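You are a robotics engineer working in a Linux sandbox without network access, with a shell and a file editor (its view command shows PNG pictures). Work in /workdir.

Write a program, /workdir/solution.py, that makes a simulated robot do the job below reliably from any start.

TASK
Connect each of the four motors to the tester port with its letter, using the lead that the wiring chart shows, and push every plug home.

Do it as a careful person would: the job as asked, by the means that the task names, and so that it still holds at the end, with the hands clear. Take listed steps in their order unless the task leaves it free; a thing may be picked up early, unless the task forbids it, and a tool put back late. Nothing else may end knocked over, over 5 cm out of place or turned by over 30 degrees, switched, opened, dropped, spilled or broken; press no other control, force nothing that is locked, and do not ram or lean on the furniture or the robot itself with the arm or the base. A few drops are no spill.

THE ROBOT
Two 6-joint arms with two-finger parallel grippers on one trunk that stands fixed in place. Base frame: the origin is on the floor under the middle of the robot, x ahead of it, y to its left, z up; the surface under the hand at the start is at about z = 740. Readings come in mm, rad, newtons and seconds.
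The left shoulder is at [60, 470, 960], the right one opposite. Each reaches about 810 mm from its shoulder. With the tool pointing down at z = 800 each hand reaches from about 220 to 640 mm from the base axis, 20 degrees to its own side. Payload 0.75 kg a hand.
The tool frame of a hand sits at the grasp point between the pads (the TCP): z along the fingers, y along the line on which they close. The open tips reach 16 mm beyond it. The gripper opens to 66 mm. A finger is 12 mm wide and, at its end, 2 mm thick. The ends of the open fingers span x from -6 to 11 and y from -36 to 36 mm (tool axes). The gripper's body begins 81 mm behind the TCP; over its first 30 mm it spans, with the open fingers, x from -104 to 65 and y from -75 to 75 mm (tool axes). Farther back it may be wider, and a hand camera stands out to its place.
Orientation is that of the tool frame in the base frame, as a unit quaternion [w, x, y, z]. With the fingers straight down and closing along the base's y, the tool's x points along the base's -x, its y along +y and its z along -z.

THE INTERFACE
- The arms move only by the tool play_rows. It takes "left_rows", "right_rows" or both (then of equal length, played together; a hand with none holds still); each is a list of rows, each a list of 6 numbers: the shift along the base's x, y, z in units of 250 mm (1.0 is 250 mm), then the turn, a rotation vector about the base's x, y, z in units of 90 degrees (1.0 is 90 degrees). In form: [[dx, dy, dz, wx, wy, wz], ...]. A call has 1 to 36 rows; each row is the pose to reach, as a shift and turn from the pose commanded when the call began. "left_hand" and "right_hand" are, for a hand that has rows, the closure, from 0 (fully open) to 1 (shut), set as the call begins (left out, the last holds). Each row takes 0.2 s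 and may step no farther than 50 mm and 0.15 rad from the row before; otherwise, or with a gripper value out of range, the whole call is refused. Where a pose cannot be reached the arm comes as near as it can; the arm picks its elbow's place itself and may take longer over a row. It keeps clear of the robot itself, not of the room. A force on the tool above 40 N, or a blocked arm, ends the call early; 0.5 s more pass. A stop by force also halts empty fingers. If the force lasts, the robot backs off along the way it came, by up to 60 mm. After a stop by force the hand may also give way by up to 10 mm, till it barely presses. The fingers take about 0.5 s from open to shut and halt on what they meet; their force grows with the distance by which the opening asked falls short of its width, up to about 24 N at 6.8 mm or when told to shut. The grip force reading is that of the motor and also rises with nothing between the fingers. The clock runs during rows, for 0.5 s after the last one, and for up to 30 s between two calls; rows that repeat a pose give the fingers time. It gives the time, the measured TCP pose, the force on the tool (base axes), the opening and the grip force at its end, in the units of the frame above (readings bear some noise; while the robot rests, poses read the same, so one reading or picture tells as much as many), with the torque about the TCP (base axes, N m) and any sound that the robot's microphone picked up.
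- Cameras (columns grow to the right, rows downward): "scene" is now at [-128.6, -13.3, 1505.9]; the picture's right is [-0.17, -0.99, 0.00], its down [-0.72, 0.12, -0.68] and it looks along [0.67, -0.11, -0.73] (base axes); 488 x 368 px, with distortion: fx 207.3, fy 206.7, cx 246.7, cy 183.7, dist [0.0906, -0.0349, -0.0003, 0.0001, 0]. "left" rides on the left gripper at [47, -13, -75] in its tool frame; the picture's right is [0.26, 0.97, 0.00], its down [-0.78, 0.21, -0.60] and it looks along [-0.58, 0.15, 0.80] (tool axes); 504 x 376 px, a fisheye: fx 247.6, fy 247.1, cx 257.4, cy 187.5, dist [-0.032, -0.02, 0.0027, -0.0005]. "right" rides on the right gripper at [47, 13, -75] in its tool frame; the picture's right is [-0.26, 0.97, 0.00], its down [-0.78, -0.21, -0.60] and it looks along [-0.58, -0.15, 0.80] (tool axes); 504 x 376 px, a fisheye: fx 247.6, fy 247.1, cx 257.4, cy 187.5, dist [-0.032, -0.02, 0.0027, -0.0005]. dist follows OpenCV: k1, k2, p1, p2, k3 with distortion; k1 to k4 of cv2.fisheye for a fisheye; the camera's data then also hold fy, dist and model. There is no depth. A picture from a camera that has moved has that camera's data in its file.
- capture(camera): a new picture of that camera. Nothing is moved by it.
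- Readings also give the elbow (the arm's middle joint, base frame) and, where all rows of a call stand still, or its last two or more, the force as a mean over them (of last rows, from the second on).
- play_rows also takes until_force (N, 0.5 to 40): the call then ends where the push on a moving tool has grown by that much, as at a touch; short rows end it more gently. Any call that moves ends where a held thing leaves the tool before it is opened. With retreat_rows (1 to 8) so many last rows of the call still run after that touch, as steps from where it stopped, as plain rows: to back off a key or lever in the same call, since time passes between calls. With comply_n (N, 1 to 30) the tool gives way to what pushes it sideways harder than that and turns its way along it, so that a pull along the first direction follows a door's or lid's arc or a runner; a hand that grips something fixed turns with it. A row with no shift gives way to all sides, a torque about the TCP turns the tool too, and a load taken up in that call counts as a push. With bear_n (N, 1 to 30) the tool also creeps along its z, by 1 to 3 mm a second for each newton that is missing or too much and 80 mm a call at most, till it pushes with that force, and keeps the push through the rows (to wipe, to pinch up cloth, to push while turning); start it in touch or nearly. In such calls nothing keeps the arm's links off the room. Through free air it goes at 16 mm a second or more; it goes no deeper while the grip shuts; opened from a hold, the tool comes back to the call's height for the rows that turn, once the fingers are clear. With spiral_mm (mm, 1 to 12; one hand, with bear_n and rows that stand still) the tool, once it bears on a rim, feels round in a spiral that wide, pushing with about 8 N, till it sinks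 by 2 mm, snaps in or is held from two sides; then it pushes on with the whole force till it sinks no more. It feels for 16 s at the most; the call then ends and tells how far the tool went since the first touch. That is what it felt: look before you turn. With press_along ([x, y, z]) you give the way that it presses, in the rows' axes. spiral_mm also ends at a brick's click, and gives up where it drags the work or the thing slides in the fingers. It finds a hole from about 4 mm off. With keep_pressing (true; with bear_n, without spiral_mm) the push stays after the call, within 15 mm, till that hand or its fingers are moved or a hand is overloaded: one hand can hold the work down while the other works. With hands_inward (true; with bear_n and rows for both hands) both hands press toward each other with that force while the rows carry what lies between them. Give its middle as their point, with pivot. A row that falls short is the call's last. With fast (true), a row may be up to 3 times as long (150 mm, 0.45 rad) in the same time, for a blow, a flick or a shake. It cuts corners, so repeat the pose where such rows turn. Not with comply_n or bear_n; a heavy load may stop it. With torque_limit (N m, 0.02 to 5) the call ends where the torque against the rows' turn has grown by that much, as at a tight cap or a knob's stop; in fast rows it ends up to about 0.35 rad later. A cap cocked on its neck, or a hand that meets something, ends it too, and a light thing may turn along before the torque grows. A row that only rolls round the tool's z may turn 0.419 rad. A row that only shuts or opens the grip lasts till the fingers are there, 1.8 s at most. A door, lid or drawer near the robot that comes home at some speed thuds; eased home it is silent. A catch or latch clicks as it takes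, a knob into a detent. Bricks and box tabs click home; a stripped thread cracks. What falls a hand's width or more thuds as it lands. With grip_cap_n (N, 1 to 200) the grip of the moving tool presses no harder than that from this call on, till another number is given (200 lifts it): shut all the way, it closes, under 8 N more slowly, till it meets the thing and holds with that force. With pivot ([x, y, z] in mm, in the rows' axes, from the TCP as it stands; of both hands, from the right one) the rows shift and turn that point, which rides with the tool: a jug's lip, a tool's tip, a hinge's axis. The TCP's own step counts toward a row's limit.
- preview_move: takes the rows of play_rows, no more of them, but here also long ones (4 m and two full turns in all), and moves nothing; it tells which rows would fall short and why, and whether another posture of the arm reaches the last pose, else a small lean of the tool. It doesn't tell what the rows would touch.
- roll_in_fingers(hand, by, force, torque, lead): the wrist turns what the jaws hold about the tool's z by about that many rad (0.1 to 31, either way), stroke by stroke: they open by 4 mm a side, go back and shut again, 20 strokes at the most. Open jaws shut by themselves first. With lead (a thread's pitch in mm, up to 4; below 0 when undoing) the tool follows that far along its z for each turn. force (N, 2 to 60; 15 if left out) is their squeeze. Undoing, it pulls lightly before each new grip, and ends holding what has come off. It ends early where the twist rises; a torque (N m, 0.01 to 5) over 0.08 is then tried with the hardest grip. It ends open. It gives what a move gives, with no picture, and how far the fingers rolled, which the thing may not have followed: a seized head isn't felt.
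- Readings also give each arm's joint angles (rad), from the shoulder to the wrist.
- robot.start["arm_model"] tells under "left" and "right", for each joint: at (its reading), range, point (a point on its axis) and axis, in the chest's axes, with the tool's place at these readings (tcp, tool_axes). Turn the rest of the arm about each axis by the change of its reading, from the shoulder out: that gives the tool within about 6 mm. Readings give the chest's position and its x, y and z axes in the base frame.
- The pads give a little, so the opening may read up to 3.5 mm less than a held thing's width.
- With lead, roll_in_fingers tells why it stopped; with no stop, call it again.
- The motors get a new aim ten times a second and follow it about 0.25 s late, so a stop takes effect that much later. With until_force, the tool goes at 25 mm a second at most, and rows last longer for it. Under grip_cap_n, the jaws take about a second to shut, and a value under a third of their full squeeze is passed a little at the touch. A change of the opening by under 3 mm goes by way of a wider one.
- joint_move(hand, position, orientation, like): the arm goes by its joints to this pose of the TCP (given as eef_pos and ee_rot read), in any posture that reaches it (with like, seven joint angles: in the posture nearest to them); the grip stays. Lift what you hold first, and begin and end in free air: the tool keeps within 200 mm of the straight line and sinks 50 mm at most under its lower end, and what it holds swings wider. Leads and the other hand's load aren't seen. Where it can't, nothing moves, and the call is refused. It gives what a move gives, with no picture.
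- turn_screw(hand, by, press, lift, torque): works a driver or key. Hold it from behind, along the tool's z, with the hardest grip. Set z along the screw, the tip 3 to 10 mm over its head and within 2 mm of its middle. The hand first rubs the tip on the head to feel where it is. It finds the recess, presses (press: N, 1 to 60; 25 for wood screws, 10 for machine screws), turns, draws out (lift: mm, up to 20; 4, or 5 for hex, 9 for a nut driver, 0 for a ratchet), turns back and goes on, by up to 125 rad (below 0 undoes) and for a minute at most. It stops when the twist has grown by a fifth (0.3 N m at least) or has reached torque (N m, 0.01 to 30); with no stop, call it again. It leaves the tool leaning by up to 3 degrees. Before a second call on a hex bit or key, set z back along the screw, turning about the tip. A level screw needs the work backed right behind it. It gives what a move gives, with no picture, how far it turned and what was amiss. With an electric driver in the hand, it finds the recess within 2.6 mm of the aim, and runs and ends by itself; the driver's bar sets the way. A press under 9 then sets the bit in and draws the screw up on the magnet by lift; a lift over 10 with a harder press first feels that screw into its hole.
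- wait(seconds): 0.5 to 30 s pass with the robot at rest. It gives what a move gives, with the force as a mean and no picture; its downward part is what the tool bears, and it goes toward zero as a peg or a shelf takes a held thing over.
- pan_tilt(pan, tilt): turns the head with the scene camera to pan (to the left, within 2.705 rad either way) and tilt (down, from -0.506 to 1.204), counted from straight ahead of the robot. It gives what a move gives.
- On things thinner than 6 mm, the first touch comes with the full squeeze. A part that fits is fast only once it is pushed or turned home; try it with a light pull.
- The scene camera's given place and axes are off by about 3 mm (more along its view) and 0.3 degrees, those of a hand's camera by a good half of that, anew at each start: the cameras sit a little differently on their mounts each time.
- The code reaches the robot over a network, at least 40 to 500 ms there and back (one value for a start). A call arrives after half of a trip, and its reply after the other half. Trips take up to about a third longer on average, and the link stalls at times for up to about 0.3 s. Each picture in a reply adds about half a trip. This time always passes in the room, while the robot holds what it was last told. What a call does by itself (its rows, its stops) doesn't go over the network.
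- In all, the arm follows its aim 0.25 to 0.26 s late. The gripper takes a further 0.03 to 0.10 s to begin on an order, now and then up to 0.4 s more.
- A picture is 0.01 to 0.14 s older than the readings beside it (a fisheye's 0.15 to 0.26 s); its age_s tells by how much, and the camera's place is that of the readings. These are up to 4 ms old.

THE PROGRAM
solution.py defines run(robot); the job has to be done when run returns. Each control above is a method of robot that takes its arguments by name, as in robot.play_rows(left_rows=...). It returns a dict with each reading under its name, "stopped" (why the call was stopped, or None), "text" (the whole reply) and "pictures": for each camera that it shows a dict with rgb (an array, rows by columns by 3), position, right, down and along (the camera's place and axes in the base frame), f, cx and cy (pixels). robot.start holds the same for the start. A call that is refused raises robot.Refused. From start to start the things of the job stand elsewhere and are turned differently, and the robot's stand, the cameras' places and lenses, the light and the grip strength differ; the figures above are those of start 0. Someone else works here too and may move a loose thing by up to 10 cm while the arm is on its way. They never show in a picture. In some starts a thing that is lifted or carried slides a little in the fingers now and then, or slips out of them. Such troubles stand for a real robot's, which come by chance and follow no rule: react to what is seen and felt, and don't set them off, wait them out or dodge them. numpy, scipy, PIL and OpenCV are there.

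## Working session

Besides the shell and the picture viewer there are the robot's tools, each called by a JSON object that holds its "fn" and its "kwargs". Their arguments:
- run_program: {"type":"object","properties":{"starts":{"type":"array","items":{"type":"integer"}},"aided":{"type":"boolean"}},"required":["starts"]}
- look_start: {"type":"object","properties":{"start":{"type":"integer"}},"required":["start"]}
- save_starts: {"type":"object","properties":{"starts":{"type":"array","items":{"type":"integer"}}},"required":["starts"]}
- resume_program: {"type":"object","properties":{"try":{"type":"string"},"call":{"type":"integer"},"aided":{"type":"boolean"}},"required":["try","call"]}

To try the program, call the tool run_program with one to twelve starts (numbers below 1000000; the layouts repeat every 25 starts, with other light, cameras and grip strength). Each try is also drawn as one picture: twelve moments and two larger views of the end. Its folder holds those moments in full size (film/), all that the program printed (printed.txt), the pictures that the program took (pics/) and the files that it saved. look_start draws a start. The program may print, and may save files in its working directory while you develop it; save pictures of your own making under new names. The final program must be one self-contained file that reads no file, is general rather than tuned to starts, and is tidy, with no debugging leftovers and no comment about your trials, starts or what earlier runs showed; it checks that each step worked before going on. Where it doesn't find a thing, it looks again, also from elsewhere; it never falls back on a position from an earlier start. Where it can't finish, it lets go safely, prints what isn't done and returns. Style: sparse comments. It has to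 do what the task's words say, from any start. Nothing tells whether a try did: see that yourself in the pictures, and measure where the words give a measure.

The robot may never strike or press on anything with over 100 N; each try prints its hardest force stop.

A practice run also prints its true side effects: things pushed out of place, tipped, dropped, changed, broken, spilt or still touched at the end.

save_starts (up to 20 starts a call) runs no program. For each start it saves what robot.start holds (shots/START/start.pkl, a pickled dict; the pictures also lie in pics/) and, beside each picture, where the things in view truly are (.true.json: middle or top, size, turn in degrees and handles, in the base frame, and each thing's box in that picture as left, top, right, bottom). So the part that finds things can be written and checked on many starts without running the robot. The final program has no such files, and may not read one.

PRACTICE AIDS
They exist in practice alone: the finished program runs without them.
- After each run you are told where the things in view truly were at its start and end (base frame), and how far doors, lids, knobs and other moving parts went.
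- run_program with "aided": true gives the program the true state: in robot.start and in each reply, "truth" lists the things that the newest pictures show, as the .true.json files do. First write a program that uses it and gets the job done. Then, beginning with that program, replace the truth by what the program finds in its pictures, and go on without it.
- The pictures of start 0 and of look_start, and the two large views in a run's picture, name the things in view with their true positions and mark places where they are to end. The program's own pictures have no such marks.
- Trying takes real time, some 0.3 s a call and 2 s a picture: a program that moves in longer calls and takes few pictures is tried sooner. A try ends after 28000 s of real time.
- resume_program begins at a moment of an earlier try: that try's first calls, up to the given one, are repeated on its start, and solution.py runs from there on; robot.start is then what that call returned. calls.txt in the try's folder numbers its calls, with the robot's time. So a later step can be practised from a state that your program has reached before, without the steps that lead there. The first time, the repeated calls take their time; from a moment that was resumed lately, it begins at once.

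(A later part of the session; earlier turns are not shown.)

{"fn": "resume_program", "kwargs": {"try": "015_start12", "call": 74, "aided": true}}

```text
start 12: the program ran to its end; ended at 238 s after 41 calls; force stops 0; side effects: wr green plug motor is still touched; picture: runs/021_start12/film.png
truly, at the start (base frame, mm): blue motor lead middle [279.0, -7.0, 743.0]; blue motor plug middle [270.0, 184.0, 746.0], turned 5.0 degrees; blue motor plug middle [261.0, -196.0, 746.0], turned 166.0 degrees; red motor lead middle [312.0, -94.0, 743.0]; red motor plug middle [316.0, 98.0, 746.0], turned -1.0 degrees; red motor plug middle [308.0, -285.0, 746.0], turned 179.0 degrees; yellow motor lead middle [398.0, -100.0, 743.0]; yellow motor plug middle [377.0, 89.0, 746.0], turned -1.0 degrees; yellow motor plug middle [417.0, -289.0, 746.0], turned 179.0 degrees; green motor lead middle [412.0, -45.0, 744.0]; green motor plug middle [425.0, 139.0, 746.0], turned 15.0 degrees; green motor plug middle [337.0, -220.0, 746.0], turned 152.0 degrees; towel tray middle [440.0, 405.0, 752.0], turned -90.0 degrees
truly, at the end (base frame, mm): blue motor lead middle [279.0, -7.0, 743.0]; blue motor plug middle [270.0, 184.0, 746.0], turned 5.0 degrees; blue motor plug middle [261.0, -196.0, 746.0], turned 166.0 degrees; red motor lead middle [312.0, -94.0, 743.0]; red motor plug middle [316.0, 98.0, 746.0], turned -1.0 degrees; red motor plug middle [308.0, -285.0, 746.0], turned 179.0 degrees; yellow motor lead middle [393.0, -76.0, 752.0]; yellow motor plug middle [390.0, 103.0, 746.0], turned -15.0 degrees; yellow motor plug middle [505.0, -188.0, 779.0], turned -90.0 degrees; green motor lead middle [366.0, 46.0, 758.0]; green motor plug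 middle [488.0, 148.0, 779.0], turned -92.0 degrees; green motor plug middle [340.0, -133.0, 746.0], turned -177.0 degrees; towel tray middle [440.0, 405.0, 752.0], turned -90.0 degrees; wiring chart middle [730.0, -120.0, 873.0], turned -84.0 degrees; fan bridge middle [305.0, -520.0, 750.0], turned -87.0 degrees; control board middle [455.0, -485.0, 750.0], turned -93.0 degrees
 0. 0.] [0. 0. 0.] [-4.8  4.   0.8] 15.9 [([497.0, 148.0, 779.0], -90.0, 91), ([341.0, -152.0, 746.0], 179.0, 90)]
[2 158s]   ! play_rows ['the left tool went since the first touch: [9.6, 4.2, 2.2]', 'heard: snap', 'stopped in row 3 (left hand): it sank and bears again, or is held from two sides; the commanded pose is now the measured one']
[2 158s]   stay {'bear_n': 15, 'spiral_mm': 7} opening 15.9 moved [11.7  4.2  0.5]
[3 158s] {'bear_n': 15, 'spiral_mm': 7} [11.7  4.2  0.5] [-0.4  3.2  2.5] [-1.  -1.9  5.2] 15.9 [([504.0, 151.0, 779.0], -95.0, 88), ([340.0, -139.0, 746.0], 176.0, 90)]
[5 160s]   ! play_rows ['heard: pop']
[11 166s]   approach 3 [-0.3  0.1  1. ] F [-4.   3.6  2.5]
[12 166s] again [-0.3  0.1  1. ] [-0.1 -0.1 -0.1] [-4.   3.6  2.5] 15.9 [([494.0, 148.0, 780.0], -93.0, 91), ([340.0, -139.0, 746.0], 177.0, 90)]
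[13 183s]   ! play_rows ['the left tool went since the first touch: [1.9, 0.2, -2.1]']
[13 183s]   stay {'bear_n': 6, 'spiral_mm': 4} opening 15.9 moved [ 5.9 -1.3 -4.4]
[14 183s] {'bear_n': 6, 'spiral_mm': 4} [ 5.6 -1.2 -3.4] [-0.4  3.   0.9] [-5.3 -0.7 -3.4] 15.9 [([497.0, 146.0, 776.0], -93.0, 95), ([340.0, -139.0, 746.0], 178.0, 90)]
[20 189s]   approach 2 [-0.1  0.1 -0.1] F [-4.4  3.1  0.9]
[21 189s] again [-0.1  0.1 -0.1] [ 0.2 -0.  -0.3] [-4.4  3.1  0.9] 15.9 [([493.0, 148.0, 779.0], -92.0, 98), ([341.0, -138.0, 746.0], -179.0, 90)]
[22 207s]   ! play_rows ['the left tool went since the first touch: [1.8, 2.4, 3.6]']
[22 207s]   stay {'bear_n': 6, 'spiral_mm': 7} opening 15.9 moved [7.6 1.2 1.6]
[23 207s] {'bear_n': 6, 'spiral_mm': 7} [7.5 1.3 1.5] [-0.6  3.6  1.1] [-12.7   2.7  -4.3] 15.9 [([498.0, 148.0, 781.0], -94.0, 90), ([341.0, -133.0, 746.0], -178.0, 90)]
[31 214s]   approach 3 [-0.2  0.2 -0.6] F [-3.9  4.3  2.2]
[32 214s] again [-0.2  0.2 -0.6] [ 0.3 -0.  -0.1] [-3.9  4.3  2.2] 15.9 [([492.0, 148.0, 778.0], -93.0, 94), ([341.0, -133.0, 746.0], -178.0, 90)]
[33 232s]   ! play_rows ['the left tool went since the first touch: [6.2, 3.1, 8.5]']
[33 232s]   stay {'bear_n': 15, 'spiral_mm': 2.5} opening 16.3 moved [13.2  3.1  6.2]
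[34 232s] {'bear_n': 15, 'spiral_mm': 2.5} [13.   3.3  5.6] [0.1 6.2 2.3] [-23.4   8.5  -2.1] 16.3 [([498.0, 149.0, 785.0], -94.0, 71), ([340.0, -133.0, 746.0], -177.0, 90)]
[40 238s]   approach 2 [-0.8  0.1  0.5] F [-4.1  4.3  1. ]
[41 238s] again [-0.8  0.1  0.5] [ 0.1 -0.1 -0.1] [-4.1  4.3  1. ] 15.9 [([488.0, 148.0, 779.0], -92.0, 77), ([340.0, -133.0, 746.0], -177.0, 90)]
[41 238s] END cpu 0
```

{"fn": "resume_program", "kwargs": {"try": "015_start2", "call": 76, "aided": true}}

```text
start 2: the program ran to its end; ended at 276 s after 45 calls; force stops 0; side effects: wr yellow plug port is still touched; picture: runs/022_start2/film.png
truly, at the start (base frame, mm): blue motor lead middle [262.0, 82.0, 743.0]; blue motor plug middle [242.0, 273.0, 746.0], turned 6.0 degrees; blue motor plug middle [282.0, -109.0, 746.0], turned -174.0 degrees; red motor lead middle [319.0, 52.0, 743.0]; red motor plug middle [280.0, 240.0, 746.0], turned 12.0 degrees; red motor plug middle [358.0, -136.0, 746.0], turned -168.0 degrees; yellow motor lead middle [411.0, -79.0, 743.0]; yellow motor plug middle [383.0, 111.0, 746.0], turned 8.0 degrees; yellow motor plug middle [439.0, -269.0, 746.0], turned -172.0 degrees; green motor lead middle [450.0, -19.0, 743.0]; green motor plug middle [452.0, 172.0, 746.0], turned 0.0 degrees; green motor plug middle [449.0, -212.0, 746.0], turned 180.0 degrees
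truly, at the end (base frame, mm): blue motor lead middle [262.0, 82.0, 743.0]; blue motor plug middle [242.0, 273.0, 746.0], turned 6.0 degrees; blue motor plug middle [282.0, -109.0, 746.0], turned -174.0 degrees; red motor lead middle [317.0, 51.0, 743.0]; red motor plug middle [280.0, 240.0, 746.0], turned 12.0 degrees; red motor plug middle [358.0, -136.0, 746.0], turned -168.0 degrees; yellow motor lead middle [372.0, 21.0, 749.0]; yellow motor plug middle [336.0, 199.0, 746.0], turned -2.0 degrees; yellow motor plug middle [495.0, -87.0, 778.0], turned -89.0 degrees; green motor lead middle [378.0, 266.0, 753.0]; green motor plug middle [505.0, 250.0, 779.0], turned -90.0 degrees; green motor plug middle [383.0, 151.0, 746.0], turned -157.0 degrees; wiring chart middle [747.0, -28.0, 873.0], turned -87.0 degrees; control board middle [455.0, -385.0, 750.0], turned -93.0 degrees; towel tray middle [440.0, 505.0, 752.0], turned -90.0 degrees; fan bridge middle [305.0, -420.0, 750.0], turned -87.0 degrees
art [0. 0. 0.] [0. 0. 0.] [-4.1 -5.   1.2] 16.2 [([336.0, 199.0, 746.0], -1.0, 90), ([496.0, -87.0, 778.0], -90.0, 89)]
[2 195s]   ! play_rows ['the right tool went since the first touch: [1.4, -2.6, -1.7]']
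[2 195s]   stay {'bear_n': 15, 'spiral_mm': 7} opening 15.8 moved [ 2.3 -0.3 -4. ]
[3 195s] {'bear_n': 15, 'spiral_mm': 7} [ 2.3 -0.3 -4. ] [-1.1 -0.3 -3.9] [-6.4  5.4  5.4] 15.8 [([336.0, 199.0, 746.0], -2.0, 90), ([498.0, -87.0, 776.0], -85.0, 97)]
[11 204s]   approach 3 [ 0.8  0.2 -0.2] F [-5.  -5.3  1.3]
[12 204s] again [ 0.8  0.2 -0.2] [-0.3 -0.  -0. ] [-5.  -5.3  1.3] 15.8 [([336.0, 199.0, 746.0], -2.0, 90), ([496.0, -86.0, 779.0], -89.0, 97)]
[13 221s]   ! play_rows ['the right tool went since the first touch: [0.3, 0.0, -1.3]']
[13 221s]   stay {'bear_n': 6, 'spiral_mm': 4} opening 15.8 moved [ 2.4  1.1 -3.5]
[14 221s] {'bear_n': 6, 'spiral_mm': 4} [ 3.2  1.3 -3.7] [-0.2  1.4 -0.4] [-16.6  -7.7   6.9] 15.8 [([336.0, 199.0, 746.0], -2.0, 90), ([498.0, -85.0, 776.0], -88.0, 96)]
[22 230s]   approach 3 [ 0.3 -0.7 -0. ] F [-4.4 -5.1  1.8]
[23 230s] again [ 0.3 -0.7  0. ] [-0.1 -0.3  0.1] [-4.4 -5.1  1.8] 15.8 [([336.0, 199.0, 746.0], -2.0, 90), ([495.0, -88.0, 779.0], -89.0, 97)]
[24 242s]   ! play_rows ['the right tool went since the first touch: [6.6, -0.8, 0.8]', 'heard: snap', 'stopped in row 3 (right hand): it sank and bears again, or is held from two sides; the commanded pose is now the measured one']
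[24 242s]   stay {'bear_n': 6, 'spiral_mm': 7} opening 15.8 moved [ 9.9 -0.8 -1. ]
[25 242s] {'bear_n': 6, 'spiral_mm': 7} [10.2 -1.5 -1. ] [0.5 1.5 0.9] [-2.2 -2.1  4. ] 15.8 [([336.0, 199.0, 746.0], -2.0, 90), ([504.0, -88.0, 778.0], -90.0, 96)]
[27 244s]   ! play_rows ['heard: pop']
[33 250s]   approach 3 [-0.2  0.3  0.3] F [-4.2 -6.1  1.7]
[34 250s] again [-0.2  0.3  0.3] [-0.  -0.1  0.2] [-4.2 -6.1  1.7] 15.8 [([336.0, 199.0, 746.0], -2.0, 90), ([495.0, -86.0, 779.0], -88.0, 97)]
[35 268s]   ! play_rows ['the right tool went since the first touch: [0.6, -0.5, 0.7]']
[35 268s]   stay {'bear_n': 15, 'spiral_mm': 2.5} opening 15.8 moved [ 3.6 -0.1 -1.9]
[36 268s] {'bear_n': 15, 'spiral_mm': 2.5} [ 3.4  0.2 -1.6] [ 0.2  2.1 -1.9] [-15.6  -8.   -1.9] 15.8 [([336.0, 199.0, 746.0], -2.0, 90), ([498.0, -86.0, 778.0], -87.0, 95)]
[44 276s]   approach 3 [-0.   0.2 -0.6] F [-4.3 -5.8  1.8]
[45 276s] again [ 0.   0.2 -0.6] [-0.1 -0.   0.1] [-4.3 -5.8  1.8] 15.8 [([336.0, 199.0, 746.0], -2.0, 90), ([495.0, -87.0, 778.0], -89.0, 97)]
[45 276s] END cpu 0
```

```bash
cd /workdir; ls; ls src dev; wc -l src/*; cat dev/mk.sh; cat src/a_geom.py src/b_view.py
```

```text
__pycache__
dev
pics
runs
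shots
solution.py
src
start0
v
dev:
ba0.py
ba1.py
base.py
cam.py
col.py
dbg.py
dbg2.py
e1.py
e2.py
e3.py
e4.py
e5.py
fm.py
kin.py
lay.py
lib.py
mk.sh
mont.py
off.py
plot.py
rig.py
t1.py
t10.py
t11.py
t12.py
t13.py
t14.py
t15.py
t2.py
t3.py
t4.py
t5.py
t6.py
t7.py
t8.py
t9.py
x1.py

src:
a_geom.py
b_view.py
c_rig.py
d_plug.py
e_arm.py
f_room.py
g_plan.py
z_job.py
   98 src/a_geom.py
  139 src/b_view.py
  218 src/c_rig.py
  151 src/d_plug.py
  270 src/e_arm.py
  126 src/f_room.py
  163 src/g_plan.py
  232 src/z_job.py
 1397 total
#!/bin/bash
# usage: mk.sh [d] [exp file]   (d = with tracing)
cd /workdir; cat src/[a-z]_*.py > solution.py
if [ "$1" = d ]; then cat dev/dbg2.py $2 >> solution.py; fi
python3 -m py_compile solution.py && wc -l solution.py
"""Connects each motor to the tester port with its letter, by the lead that the chart shows."""
from collections import namedtuple
from itertools import combinations, islice, product

import cv2
import numpy as np
from scipy.optimize import linear_sum_assignment
from scipy.spatial.transform import Rotation

X, Y, Z = np.eye(3)
DEG = np.pi / 180
TABLE = 740.0


class Mishap(Exception):
    """A step did not go as planned."""


def unit(v):
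    return np.asarray(v, float) / (np.linalg.norm(v) + 1e-12)


def norm(v):
    return float(np.linalg.norm(v))


def skew(v):
    return np.array([[0, -v[2], v[1]], [v[2], 0, -v[0]], [-v[1], v[0], 0]])


def rot(vector):
    return cv2.Rodrigues(np.asarray(vector, float))[0]


def rotvec(R):
    return Rotation.from_matrix(R).as_rotvec()


def squared_up(R):
    u, _, vt = np.linalg.svd(R)
    return u @ vt


def angle_about(axis, a, b):
    return np.arctan2(axis @ skew(a) @ b, a @ b - (a @ axis) * (b @ axis))


def corners(low, high):
    return np.array([[x, y, z] for x in (low[0], high[0]) for y in (low[1], high[1])
                     for z in (low[2], high[2])], float)


def lattice(low, high, step):
    axes = [np.linspace(a, b, int(np.ceil((b - a) / step)) + 1) for a, b in zip(low, high)]
    return np.array(list(product(*axes)))


class Pose:
    def __init__(self, p, R=np.eye(3)):
        self.p, self.R = np.array(p, float), np.array(R, float)

    def __matmul__(self, other):
        return Pose(self.p + self.R @ other.p, self.R @ other.R)

    def __call__(self, points):
        return np.asarray(points, float) @ self.R.T + self.p

    def inv(self):
        return Pose(-self.p @ self.R, self.R.T)

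    def shifted(self, d):
        return Pose(self.p + d, self.R)

    def nudged(self, twist):
        return Pose(self.p + twist[:3], rot(twist[3:]) @ self.R)

    def minus(self, other):
        return np.r_[self.p - other.p, rotvec(self.R @ other.R.T)]


def robust_fit(residuals, start, covariance, scale=2.0):
    """Fits parameters with a zero-mean prior to outlier-ridden rows of residuals."""
    white = np.linalg.inv(np.linalg.cholesky(covariance))
    step = 1e-3 * np.sqrt(np.diag(covariance))
    x = np.array(start, float)
    for _ in range(6):
        r = residuals(x)
        size = np.linalg.norm(r, axis=1, keepdims=True)
        weight = 1 / np.sqrt(1 + (size / max(scale, 1.5 * np.median(size))) ** 2)
        J = np.array([((residuals(x + d) - r) * weight).ravel() for d in np.diag(step)]).T / step
        information = J.T @ J + white.T @ white
        change = np.linalg.solve(information, J.T @ (r * weight).ravel() + white.T @ white @ x)
        x -= change
        if change @ information @ change < 0.01:
            break
    return x, np.linalg.inv(information)


# Hue, its spread (degrees) and saturation, with the bench mat taken as grey.
COLOURS = {'red': (2, 13, 0.58), 'yellow': (46, 13, 0.6), 'green': (119, 28, 0.36), 'blue': (221, 28, 0.42),
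           'orange': (23, 10, 0.65)}
LEADS = ('red', 'yellow', 'green', 'blue')
CHROMA = np.array([[1, -0.5, -0.5], [0, 0.866, -0.866]], np.float32)


class View:
    """A picture, its lens and the best estimate of the camera's pose."""
    ray_tables = {}

    def __init__(self, picture):
        self.rgb = np.asarray(picture['rgb'], np.float32)
        self.grey = self.rgb.mean(2)
        self.size = np.array(self.grey.shape[::-1])
        self.f = np.array([picture['f'], picture.get('fy', picture['f'])])
        self.c = np.array([picture['cx'], picture['cy']])
        self.k = np.array(picture['dist'], float)
        self.fisheye = picture['model'] == 'fisheye'
        axes = np.array([picture['right'], picture['down'], picture['along']], float)
        self.read = self.pose = Pose(picture['position'], squared_up(axes.T))
        lens = (*self.f, *self.c, *self.k)
        if lens not in self.ray_tables:
            self.ray_tables[lens] = self.unproject(np.dstack(np.meshgrid(*map(np.arange, self.size))))
        self.rays = self.ray_tables[lens]
        self.open = self.clear = self.rays[..., 2] > (0.56 if self.fisheye else 0)
        self.white = np.full(3, 170, np.float32)
        self.maps = {}

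    def pixels(self, P):
        k = self.k
        if self.fisheye:
            r = np.maximum(np.hypot(P[..., 0], P[..., 1]), 1e-9)
            t = np.arctan2(r, P[..., 2])
            gain = t / r * np.polyval([*k[::-1], 1], np.minimum(t, 1.4) ** 2)
            return P[..., :2] * gain[..., None] * self.f + self.c
        m = P[..., :2] / np.maximum(P[..., 2:], 1e-6)
        r2 = np.minimum((m * m).sum(-1, keepdims=True), 2.5)
        tangential = 2 * m * (m @ k[3:1:-1])[..., None] + r2 * k[3:1:-1]
        return (m * np.polyval([k[4], k[1], k[0], 1], r2) + tangential) * self.f + self.c

    def unproject(self, uv):
        m = (uv - self.c) / self.f
        for _ in range(20):
            t = np.linalg.norm(m, axis=-1, keepdims=True) + 1e-9
            t_ray = t if self.fisheye else np.arctan(t)
            ray = np.concatenate([m / t * np.sin(t_ray), np.cos(t_ray)], -1)
            m = m + 0.8 * (uv - self.pixels(ray)) / self.f
        return ray

    def project(self, points, pose=None):
        pose = pose or self.pose
        return self.pixels((np.asarray(points, float) - pose.p) @ pose.R)

    def on_level(self, uv, z):
        d = self.pose.R @ self.unproject(np.asarray(uv, float))
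        return self.pose.p + d * (z - self.pose.p[2]) / min(d[2], -1e-3)

    def sample(self, image, uv):
        maps = np.asarray(uv, np.float32)
        flat = maps.reshape(-1, maps.shape[-2] if maps.ndim > 2 else 1, 2)
        out = cv2.remap(np.asarray(image, np.float32), flat, None, cv2.INTER_LINEAR)
        return out.reshape(maps.shape[:-1] + image.shape[2:])

    def sees(self, points):
        return self.sample(self.clear, self.project(points)) > 0.99

    def balance(self, points):
        """Takes the white balance from those points of the mat that are in view."""
        values = self.sample(self.rgb, self.project(points))[self.sees(points)]
        values = values[values.max(1) < 252]
        if len(values) > 60:
            light = values.sum(1)
            self.white = np.median(values[light >= np.percentile(light, 40)], 0)
            self.maps = {}
        return len(values) > 60

    def tint(self, colour):
        """Linear in the pixel values, so blur does not shift its edges."""
        hue = COLOURS[colour][0] * DEG
        return (self.rgb / self.white) @ (np.float32([np.cos(hue), np.sin(hue)]) @ CHROMA)

    def share(self, colour):
        """How much of each pixel has this colour, from 0 to 1."""
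        if colour not in self.maps:
            n = cv2.GaussianBlur(self.rgb, (0, 0), 0.7) / self.white
            chroma = n @ CHROMA.T
            hue, spread, saturation = COLOURS[colour]
            off = (np.arctan2(chroma[..., 1], chroma[..., 0]) / DEG - hue + 180) % 360 - 180
            strength = np.linalg.norm(chroma, axis=2) / (n.max(2) + 0.15) / saturation
            gate = np.exp(-(off / spread) ** 4)
            self.maps[colour] = (np.clip((strength - 0.15) / 0.7, 0, 1) * gate).astype(np.float32)
        return self.maps[colour]

    def silhouette(self, solids, grow=0, pose=None):
        """The pixels that convex solids, each given by its corners, cover."""
        mask = np.zeros(self.grey.shape, np.uint8)
        for points in solids:
            hull = cv2.convexHull(np.int32(np.clip(self.project(points, pose), -3000, 3000) * 8))
            cv2.fillConvexPoly(mask, hull, 1, shift=3)
            if grow:
                cv2.polylines(mask, [hull], True, 1, 2 * grow, shift=3)
        return mask > 0

    def hide(self, solids, grow=3):
        self.clear = self.clear & ~self.silhouette(solids, grow)


def correlate(image, template, mask):
    """Normalised correlation of a masked template at every place in the image."""
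    def slide(a, b):
        return cv2.matchTemplate(a, b.astype(np.float32), cv2.TM_CCORR)
    count = mask.sum()
    centred = (template - template[mask].mean()) * mask
    spread = np.maximum(slide(image * image, mask) - slide(image, mask) ** 2 / count, 0)
    return slide(image, centred) / np.sqrt((spread + 16 * count) * ((centred ** 2).sum() + 1e-6))


def summit(scores, least):
    """The best place in a map of scores, to a fraction of a pixel from its middle, and its score."""
    i, j = np.unravel_index(scores.argmax(), scores.shape)
    n = scores[max(i - 1, 0):i + 2, max(j - 1, 0):j + 2]
    if scores[i, j] < least or n.shape != (3, 3):
        return None
    mixed = (n[0, 0] + n[2, 2] - n[0, 2] - n[2, 0]) / 4
    curve = np.array([[n[1] @ [1, -2, 1], mixed], [mixed, n[:, 1] @ [1, -2, 1]]])
    if np.linalg.eigvalsh(curve)[1] > -0.003:
        return None
    offset = np.linalg.solve(curve, [(n[1, 0] - n[1, 2]) / 2, (n[0, 1] - n[2, 1]) / 2])
    return np.array([j, i]) - len(scores) // 2 + np.clip(offset, -1, 1), scores[i, j]


def cut(image, low, high):
    """The part of an image between two corners, black beyond its border."""
    shift = np.float32([[1, 0, -low[0]], [0, 1, -low[1]]])
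    size = tuple(int(v) for v in np.subtract(high, low))
    return cv2.warpAffine(np.asarray(image, np.float32), shift, size, flags=cv2.INTER_NEAREST)
```

```bash
cd /workdir; cat src/c_rig.py src/d_plug.py
```

```text
# The test rig, measured from the middle of the row of ports at bench level.
PORT_Y, PORT_Z = (57.0, 19.0, -19.0, -57.0), 35.0
MOTOR_Y, SOCKET_X, SOCKET_Z = (210.2, 128.0, -128.0, -210.2), -27.3, 37.9
LABEL_X, FLAG_Z = -21.4, 90.0
LETTERS = 'XYZE'
Site = namedtuple('Site', 'kind index')
SITES = [Site(kind, i) for kind in ('motor', 'port') for i in range(4)]
GLYPHS = {
    'X': [(25, -50), (0, -10), (-25, -50), (-47, -50), (-13, 3), (-44, 50), (-22, 50), (0, 15),
          (22, 50), (44, 50), (14, 3), (47, -50)],
    'Y': [(10, -9), (10, -50), (-10, -50), (-10, -9), (-46, 50), (-24, 50), (0, 8), (24, 50), (46, 50)],
    'Z': [(40, -50), (-40, -50), (-40, -35), (14, 34), (-35, 34), (-35, 50), (37, 50), (37, 35),
          (-17, -34), (40, -34)],
    'E': [(-39, -50), (-39, 50), (40, 50), (40, 34), (-18, 34), (-18, 9), (36, 9), (36, -8),
          (-18, -8), (-18, -34), (43, -34), (43, -50)]}
TEXELS = 8


def rectangle(width, height):
    return np.array([(-width, -height), (width, -height), (width, height), (-width, height)]) / 2


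def pattern(ground, *outlines):
    """A texture, 40 mm square, whose shade flips inside each of the nested outlines."""
    side = 40 * TEXELS + 1
    image = np.full((4 * side, 4 * side), 255 * ground, np.uint8)
    for i, outline in enumerate(outlines):
        cv2.fillPoly(image, [np.int32((outline + 20) * TEXELS * 4 + 2)], 255 * ((ground + i + 1) % 2))
    return cv2.resize(image, (side, side), interpolation=cv2.INTER_AREA).astype(np.float32) / 255


def glyph(letter, width, height):
    return np.array(GLYPHS[letter]) * [width / 100, height / 100]


def distinctness(scores):
    second, best = np.sort(scores)[-2:]
    return min(best - second, best - 0.6)


def assign(scores):
    """One letter for each row of scores, or none if the reading is in doubt."""
    rows, columns = linear_sum_assignment(scores, maximize=True)
    sure = sum(np.argmax(scores[i]) == j and distinctness(scores[i]) > 0.1 for i, j in zip(rows, columns))
    return [LETTERS[j] for j in columns] if sure == len(rows) else []


class Mark:
    """A flat light-and-dark pattern on the rig."""

    def __init__(self, kind, index, pose, size, texture):
        self.kind, self.index, self.pose, self.size, self.texture = kind, index, pose, size, texture

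    def expect(self, view):
        """Where and how the mark should appear: box corners, picture and mask."""
        eye = self.pose.inv() @ view.pose
        if eye.p[2] < 0.2 * norm(eye.p) or -eye.p @ eye.R[:, 2] < 0.5 * norm(eye.p):
            return None
        uv = view.project(self.pose(np.c_[rectangle(*self.size), np.zeros(4)]))
        low = np.maximum(uv.min(0).astype(int) - 3, 0)
        high = np.minimum(uv.max(0).astype(int) + 5, view.size)
        if min(high - low) < 10:
            return None
        box = np.s_[low[1]:high[1], low[0]:high[0]]
        d = view.rays[box] @ eye.R.T
        slope = (d[..., :2] / np.maximum(-d[..., 2:], 1e-3)).astype(np.float32)
        place = (eye.p[:2] + slope * eye.p[2]).astype(np.float32)
        fine = (cv2.resize(place, None, fx=4, fy=4) + 20) * TEXELS
        image = cv2.remap(self.texture, fine, None, cv2.INTER_LINEAR, borderMode=cv2.BORDER_REPLICATE)
        image = cv2.GaussianBlur(cv2.resize(image, place.shape[1::-1], interpolation=cv2.INTER_AREA), (0, 0), 1)
        mask = (np.abs(place) < np.array(self.size) / 2).all(2)
        if self.kind == 'foot label':
            mask &= place[..., 1] - 6 * slope[..., 1] < 12
        whole = mask.sum()
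        mask &= view.clear[box]
        if mask.sum() < max(40, 0.5 * whole) or image[mask].std() < 0.15:
            return None
        return low, high, image, mask

    def scores(self, view, reach):
        expected = self.expect(view)
        if expected is None:
            return None
        low, high, image, mask = expected
        return correlate(cut(view.grey, low - reach, high + reach), image, mask)

    def spot(self, view, reach, least):
        """The mark's middle in the picture and its uncertainty, or None."""
        scores = self.scores(view, reach)
        best = None if scores is None else summit(scores, least)
        return best and (view.project(self.pose.p) + best[0], 0.15 + 4 * (1 - best[1]))


class Rig:
    LEVEL = np.array([-Y, X, Z]).T
    UPRIGHT = np.array([-Y, Z, -X]).T

    def __init__(self, pose):
        self.pose = pose
        self.letters, self.evidence = {}, {site: np.zeros(4) for site in SITES}
        hole = rectangle(13.8, 6.8)
        port, socket = pattern(0, rectangle(23, 17), hole), pattern(1, hole)
        self.marks = []
        for i in range(4):
            self.add('port', i, (0, PORT_Y[i], PORT_Z), self.LEVEL, (30, 24), port)
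            self.add('socket', i, (SOCKET_X, MOTOR_Y[i], SOCKET_Z), self.UPRIGHT, (20.5, 14.5), socket)
        self.mat = pose([(x, y, 0) for x in range(-300, -45, 8) for y in range(-330, 290, 8)])

    def add(self, kind, index, place, axes, size, texture):
        self.marks.append(Mark(kind, index, self.pose @ Pose(place, axes), size, texture))

    def lettering(self, site, letter):
        """The marks that this letter would make at a port or a motor."""
        kind, i = site
        if kind == 'port':
            specs = [('port letter', (-25.4, PORT_Y[i], PORT_Z), self.LEVEL, (28, 24), 0, (19.6, 20))]
        else:
            specs = [('head label', (LABEL_X, MOTOR_Y[i], 57), self.UPRIGHT, (18.5, 17), 1, (13.5, 14.2)),
                     ('foot label', (LABEL_X, MOTOR_Y[i], 16), self.UPRIGHT, (23, 18), 1, (14.5, 15.2))]
        return [Mark(name, i, self.pose @ Pose(place, axes), size, pattern(ground, glyph(letter, *type_size)))
                for name, place, axes, size, ground, type_size in specs]

    def read(self, view):
        """Reads the letters in view; returns whether all are known."""
        for site in SITES:
            for marks in zip(*(self.lettering(site, letter) for letter in LETTERS)):
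                maps = [mark.scores(view, 2) for mark in marks]
                if all(m is not None for m in maps):
                    self.evidence[site] = max(self.evidence[site], np.max(maps, (1, 2)), key=distinctness)
        for sites in (SITES[:4], SITES[4:]):
            if sites[0] not in self.letters:
                for site, letter in zip(sites, assign([self.evidence[site] for site in sites])):
                    self.name(site, letter)
        return len(self.letters) == len(SITES)

    def name(self, site, letter):
        self.letters[site] = letter
        self.marks += self.lettering(site, letter)

    def site(self, kind, letter):
        return next(site for site in SITES if site.kind == kind and self.letters[site] == letter)

    def mouth(self, site):
        """A socket's mouth, with the axes of a plug in it: along, across, and its top."""
        kind, i = site
        if kind == 'port':
            return self.pose @ Pose((0, PORT_Y[i], PORT_Z), np.array([-Z, -Y, -X]).T)
        return self.pose @ Pose((SOCKET_X, MOTOR_Y[i], SOCKET_Z))

    def search(self, view, reach, rolls):
        """Matches all marks together, for a camera whose pose is only roughly known."""
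        start, best = view.pose, (0, [])
        for roll in rolls:
            view.pose = start @ Pose((0, 0, 0), rot(Z * roll * DEG))
            maps = [(m, np.maximum(s, 0) ** 3) for m in self.marks if (s := m.scores(view, reach)) is not None]
            if not maps:
                continue
            total = cv2.GaussianBlur(sum(cv2.dilate(s, np.ones((5, 5))) for _, s in maps), (0, 0), 1)
            if total.max() > best[0]:
                low = np.array(cv2.minMaxLoc(total)[3]) - 4
                peaks = [(m, cv2.minMaxLoc(cut(s, low, low + 9))) for m, s in maps]
                best = total.max(), [(m, view.project(m.pose.p) + low + peak[3] - reach, 1.5)
                                     for m, peak in peaks if peak[1] > 0.65 ** 3]
        view.pose = start
        return best[1]

    def sightings(self, view, reach, least):
        return [(m, *seen) for m in self.marks if (seen := m.spot(view, reach, least))]


def find_rig(view):
    """The rig's pose from the orange flags on its motors, or None."""
    pitch = 3.0
    xs, ys = np.arange(380, 700, pitch), np.arange(-520, 520, pitch)
    grid = np.dstack([*np.meshgrid(xs, ys), np.full((len(ys), len(xs)), TABLE + FLAG_Z)])
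    orange = cv2.GaussianBlur(view.sample(view.share('orange'), view.project(grid)), (0, 0), 6 / pitch)
    peaks = (orange == cv2.dilate(orange, np.ones((11, 11)))) & (orange > 0.12)
    flags, best = grid[peaks][np.argsort(-orange[peaks])[:10], :2], (np.inf, None)
    for four in combinations(sorted(flags, key=lambda flag: -flag[1]), 4):
        middle = np.mean(four, 0)
        along = unit(np.array(MOTOR_Y) @ (four - middle))
        miss = np.abs(four - middle - np.outer(MOTOR_Y, along)).max()
        if miss < min(12, best[0]):
            best = miss, Pose((*middle, TABLE), rot(Z * np.arctan2(-along[0], along[1])))
    return best[1]


def read_chart(view, rig):
    """For each coloured bar of the chart in view, how well each letter fits the motor's box at its left end."""
    board = rig.pose @ Pose((172, 0, 133), rot(Y * 30 * DEG) @ Rig.UPRIGHT)
    across, up = np.meshgrid(np.arange(-380, 200), np.arange(200, -200, -1))
    uv = view.project(board(np.dstack([across, up, 0 * up])))
    clear = view.sample(view.clear, uv) > 0.99
    bars = {}
    for colour in LEADS:
        mask = np.uint8((view.sample(view.share(colour), uv) > 0.5) & clear)
        count, labels, stats, _ = cv2.connectedComponentsWithStats(cv2.morphologyEx(mask, cv2.MORPH_OPEN, np.ones((5, 9))))
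        long = [i for i in range(1, count) if stats[i, 2] > 36 and 6 < stats[i, 4] / stats[i, 2] < 22]
        if long:
            rows, columns = np.nonzero(labels == min(long, key=lambda i: stats[i, 0]))
            slope = np.polyfit(columns, rows, 1)
            left = np.percentile(columns, 1)
            bars[colour] = np.array([left, np.polyval(slope, left)]), slope[0]
    if len(bars) < 3:
        return {}
    ends = np.array(sorted((end for end, _ in bars.values()), key=lambda end: end[1]))
    row = min(np.diff(ends, axis=0), key=norm) / 63
    along = unit([1, np.median([slope for _, slope in bars.values()])]) * norm(row)
    grey, scores = view.sample(view.grey, uv), {}
    letters = [cv2.GaussianBlur(pattern(0, glyph(letter, 16.5, 18.5)), (0, 0), 1.3 * TEXELS)
               [::-TEXELS, ::TEXELS][6:-6, 8:-8] for letter in LETTERS]
    for colour, (end, _) in bars.items():
        warp = np.c_[along, row, end - 39 * along - 28 * row]
        box = cv2.warpAffine(grey, warp, (41, 41), flags=cv2.WARP_INVERSE_MAP | cv2.INTER_LINEAR)
        scores[colour] = np.array([correlate(box, letter, letter > -1).max() for letter in letters])
    return scores


# A plug's axes: x toward its nose, y across its width, z through its thickness.
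BODY_LOW, BODY_HIGH, ROUNDING = np.array([-16.0, -8.1, -5.65]), np.array([7.0, 8.1, 5.65]), 0.5
NOSE_LOW, NOSE_HIGH = np.array([7.0, -6.2, -2.8]), np.array([15.0, 6.2, 2.8])
BOOT_LOW, BOOT_HIGH = np.array([-23.5, -3.0, -3.0]), np.array([-16.0, 3.0, 3.0])
BODY = corners(BODY_LOW, BODY_HIGH)
NOSE, BOOT = corners(NOSE_LOW, NOSE_HIGH), corners(BOOT_LOW, BOOT_HIGH)
STUB = corners((-36, -1.6, -2.6), (-24, 1.6, 0.6))
SEATED, TOUCHING = Pose(-8.0 * X), Pose(-15.0 * X)


def lying(place, heading, on_edge=False):
    R = rot(Z * heading) @ rot(X * np.pi / 2 * on_edge)
    return Pose((place[0], place[1], TABLE + (8.5 if on_edge else 6.0)), R)


def crosses(eye, points, low, high):
    """Whether the sight lines from the eye to the points pass through a box."""
    d = points - eye + 1e-9
    a, b = (low - eye) / d, (high - eye) / d
    enter, leave = np.minimum(a, b).max(-1), np.maximum(a, b).min(-1)
    return (enter < leave) & (enter < 1) & (leave > 0)


def sketch(view, pose, low, high):
    """Blurred silhouettes of a plug's body, lead, nose and boot in a box of the picture."""
    size = tuple(int(v) for v in high - low)
    labels = np.zeros((size[1] * 3, size[0] * 3), np.uint8)
    parts = sorted(enumerate((BODY, STUB, NOSE, BOOT), 1),
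                   key=lambda part: -norm(pose(part[1].mean(0)) - view.pose.p))
    for label, points in parts:
        uv = (view.project(pose(points)) - low) * 3 + 1
        cv2.fillConvexPoly(labels, cv2.convexHull(np.int32(np.clip(uv, -3000, 3000) * 8)), label, shift=3)
    layers = np.dstack([labels == i for i in (1, 2, 3, 4)]).astype(np.float32)
    return cv2.GaussianBlur(cv2.resize(layers, size, interpolation=cv2.INTER_AREA), (0, 0), 1.1)


def match_plug(view, colour, pose, slack):
    """Slides a plug of this pose by up to slack mm over the picture: best score and shift."""
    scale = view.f[0] / norm(pose.p - view.pose.p)
    uv = view.project(pose(np.vstack([NOSE, BODY, STUB])))
    rim, reach = int(2 + 4 * scale), int(1 + slack * scale)
    low, high = uv.min(0).astype(int) - rim - 1, uv.max(0).astype(int) + rim + 3
    if max(high - low) > 350:
        return 0.0, np.zeros(2)
    shrink = max(1, int(scale))
    layers = sketch(view, pose, low, high)
    solid = np.uint8(layers[..., [0, 2, 3]].sum(2) > 0.3)
    window = np.maximum(cv2.dilate(solid, np.ones((2 * rim + 1,) * 2)), layers[..., 1] > 0.1)
    shape = layers[..., 0] + 0.8 * layers[..., 1]
    seen, share, light = (cut(image, low - reach, high + reach) for image in
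                          (view.clear, view.share(colour), view.rgb.min(2) / view.white.min()))

    def slide(image, kernel):
        return cv2.matchTemplate(image[::shrink, ::shrink], np.float32(kernel[::shrink, ::shrink]), cv2.TM_CCORR)
    share, area = share * seen, (shape[::shrink, ::shrink] ** 2).sum()
    expected = 0.8 * slide(seen, shape ** 2) + 0.2 * area
    score = 2 * slide(share, shape) / (expected + slide(share * share, window) + 1e-6)
    nose, boot = ((slide(np.minimum(light, 1.3) * seen, layers[..., i]) + 1.5) / (slide(seen, layers[..., i]) + 2)
                  for i in (2, 3))
    score *= 0.85 + 0.15 * np.clip(1.5 * (nose - boot), -1, 1)
    _, best, _, at = cv2.minMaxLoc(score)
    return best, np.array(at) * shrink - reach


def find_plugs(view, colour, low, high, edgewise=False):
    """Plugs of a colour that lie on the bench within a rectangle: (score, pose), best first."""
    pitch = 2.0
    xs, ys = (np.arange(a - 30, b + 30, pitch) for a, b in zip(low, high))
    grid = np.dstack([*np.meshgrid(xs, ys), np.full((len(ys), len(xs)), TABLE + 7)])
    top = view.sample(view.share(colour) * view.clear, view.project(grid))
    blob = cv2.GaussianBlur(top, (0, 0), 5 / pitch) - cv2.GaussianBlur(top, (0, 0), 22 / pitch)
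    blob *= (grid[..., :2] >= low).all(2) & (grid[..., :2] <= high).all(2)
    peaks = np.argwhere((blob == cv2.dilate(blob, np.ones((11, 11)))) & (blob > 0.16))
    found = []
    for i, j in sorted(peaks, key=lambda at: -blob[tuple(at)])[:5]:
        def trial(place, heading, on_edge, slack):
            pose = lying(place, heading, on_edge) @ Pose(4.5 * X)
            score, shift = match_plug(view, colour, pose, slack)
            middle = pose(-4.5 * X)
            return score, view.on_level(view.project(middle) + shift, middle[2]), heading, on_edge
        best = max((trial(grid[i, j], h * DEG, False, 9) for h in range(0, 360, 15)), key=lambda t: t[0])
        score, place, heading, on_edge = max(
            (trial(best[1], best[2] + h * DEG, e, 4) for h in range(-12, 13, 4) for e in range(1 + edgewise)),
            key=lambda t: t[0])
        pose = lying(place, heading, on_edge) @ Pose(4.5 * X)
        found.append((score, pose))
    found.sort(key=lambda f: -f[0])
    return [f for n, f in enumerate(found) if all(norm(f[1].p - g[1].p) > 16 for g in found[:n])]


def outline(eye):
    """Points on the outline of a plug's body as seen from the eye, and their outward normals."""
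    low, high = BODY_LOW + ROUNDING, BODY_HIGH - ROUNDING
    points, normals = [], []
    for k in range(3):
        i, j = (k + 1) % 3, (k + 2) % 3
        for a, sa in ((low[i], -1), (high[i], 1)):
            for b, sb in ((low[j], -1), (high[j], 1)):
                if (sa * (eye[i] - a) > 0) != (sb * (eye[j] - b) > 0):
                    p = np.zeros((int(high[k] - low[k]) - 1, 3))
                    p[:, i], p[:, j], p[:, k] = a, b, np.linspace(low[k] + 1, high[k] - 1, len(p))
                    n = unit(np.cross(np.eye(3)[k], p[0] - eye))
                    n *= np.sign(n[i] * sa + n[j] * sb)
                    points.append(p + ROUNDING * n)
                    normals.append(np.tile(n, (len(p), 1)))
    points, normals = np.vstack(points), np.vstack(normals)
    hidden = (crosses(eye, points, NOSE_LOW - [-1, 1, 1], NOSE_HIGH + 1)
              | crosses(eye, points, BOOT_LOW - [15, 1, 1], BOOT_HIGH + [-1, 1, 1]))
    return points[~hidden], normals[~hidden]


def fit_plug(view, colour, prior, spread, start=None, reaches=(7, 4, 3)):
    """Fits a plug's outline; spread is the prior's uncertainty in the plug's axes (mm, degrees).

    Returns the pose and the length of outline, in mm, that agrees with it."""
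    tint, share = view.tint(colour), view.share(colour)
    covariance = np.diag(np.r_[spread[:3], np.multiply(spread[3:], DEG)] ** 2)
    x = (prior.inv() @ (start or prior)).minus(Pose((0, 0, 0)))

    def placed(x):
        return prior @ Pose(x[:3], rot(x[3:]))
    for reach in reaches:
        pose = placed(x)
        points, normals = outline(pose.inv()(view.pose.p))
        uv = view.project(pose(points))
        out = view.project(pose(points + 0.3 * normals)) - uv
        out /= np.linalg.norm(out, axis=1, keepdims=True)
        steps = np.arange(-reach - 2, reach + 2.1, 0.5)
        line = uv[:, None] + steps[:, None] * out[:, None]
        side = out[:, None, ::-1] * [1, -1]
        profile = sum(view.sample(tint, line + s * side) for s in (-1, 0, 1)) / 3
        drop = cv2.GaussianBlur(profile[:, :-4] - profile[:, 4:], (5, 1), 1.2)
        member = view.sample(share, line)
        leaves = cv2.dilate(member[:, :-4] - member[:, 4:], np.ones((1, 7))) > 0.2
        at = np.clip((drop * leaves).argmax(1), 1, drop.shape[1] - 2)
        row = np.arange(len(at))
        a, b, c = (drop[row, at + d] for d in (-1, 0, 1))
        good = (b > 0.03) & (b >= a) & (b >= c) & leaves[row, at]
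        for d in (-3, 3):
            good &= view.sample(view.open, line[row, at + 2] + d * out) > 0.99
        if good.sum() < 12:
            return pose, 0
        edge = uv + out * (steps[at + 2] + 0.25 * (a - c) / np.minimum(a - 2 * b + c, -1e-6))[:, None]
        points, edge, out = points[good], edge[good], out[good]

        def misses(x):
            return ((view.project(placed(x)(points)) - edge) * out).sum(1, keepdims=True) / 0.6
        x, _ = robust_fit(misses, x, covariance, 1.0)
    return placed(x), int((np.abs(misses(x)) < 1.5).sum())
```

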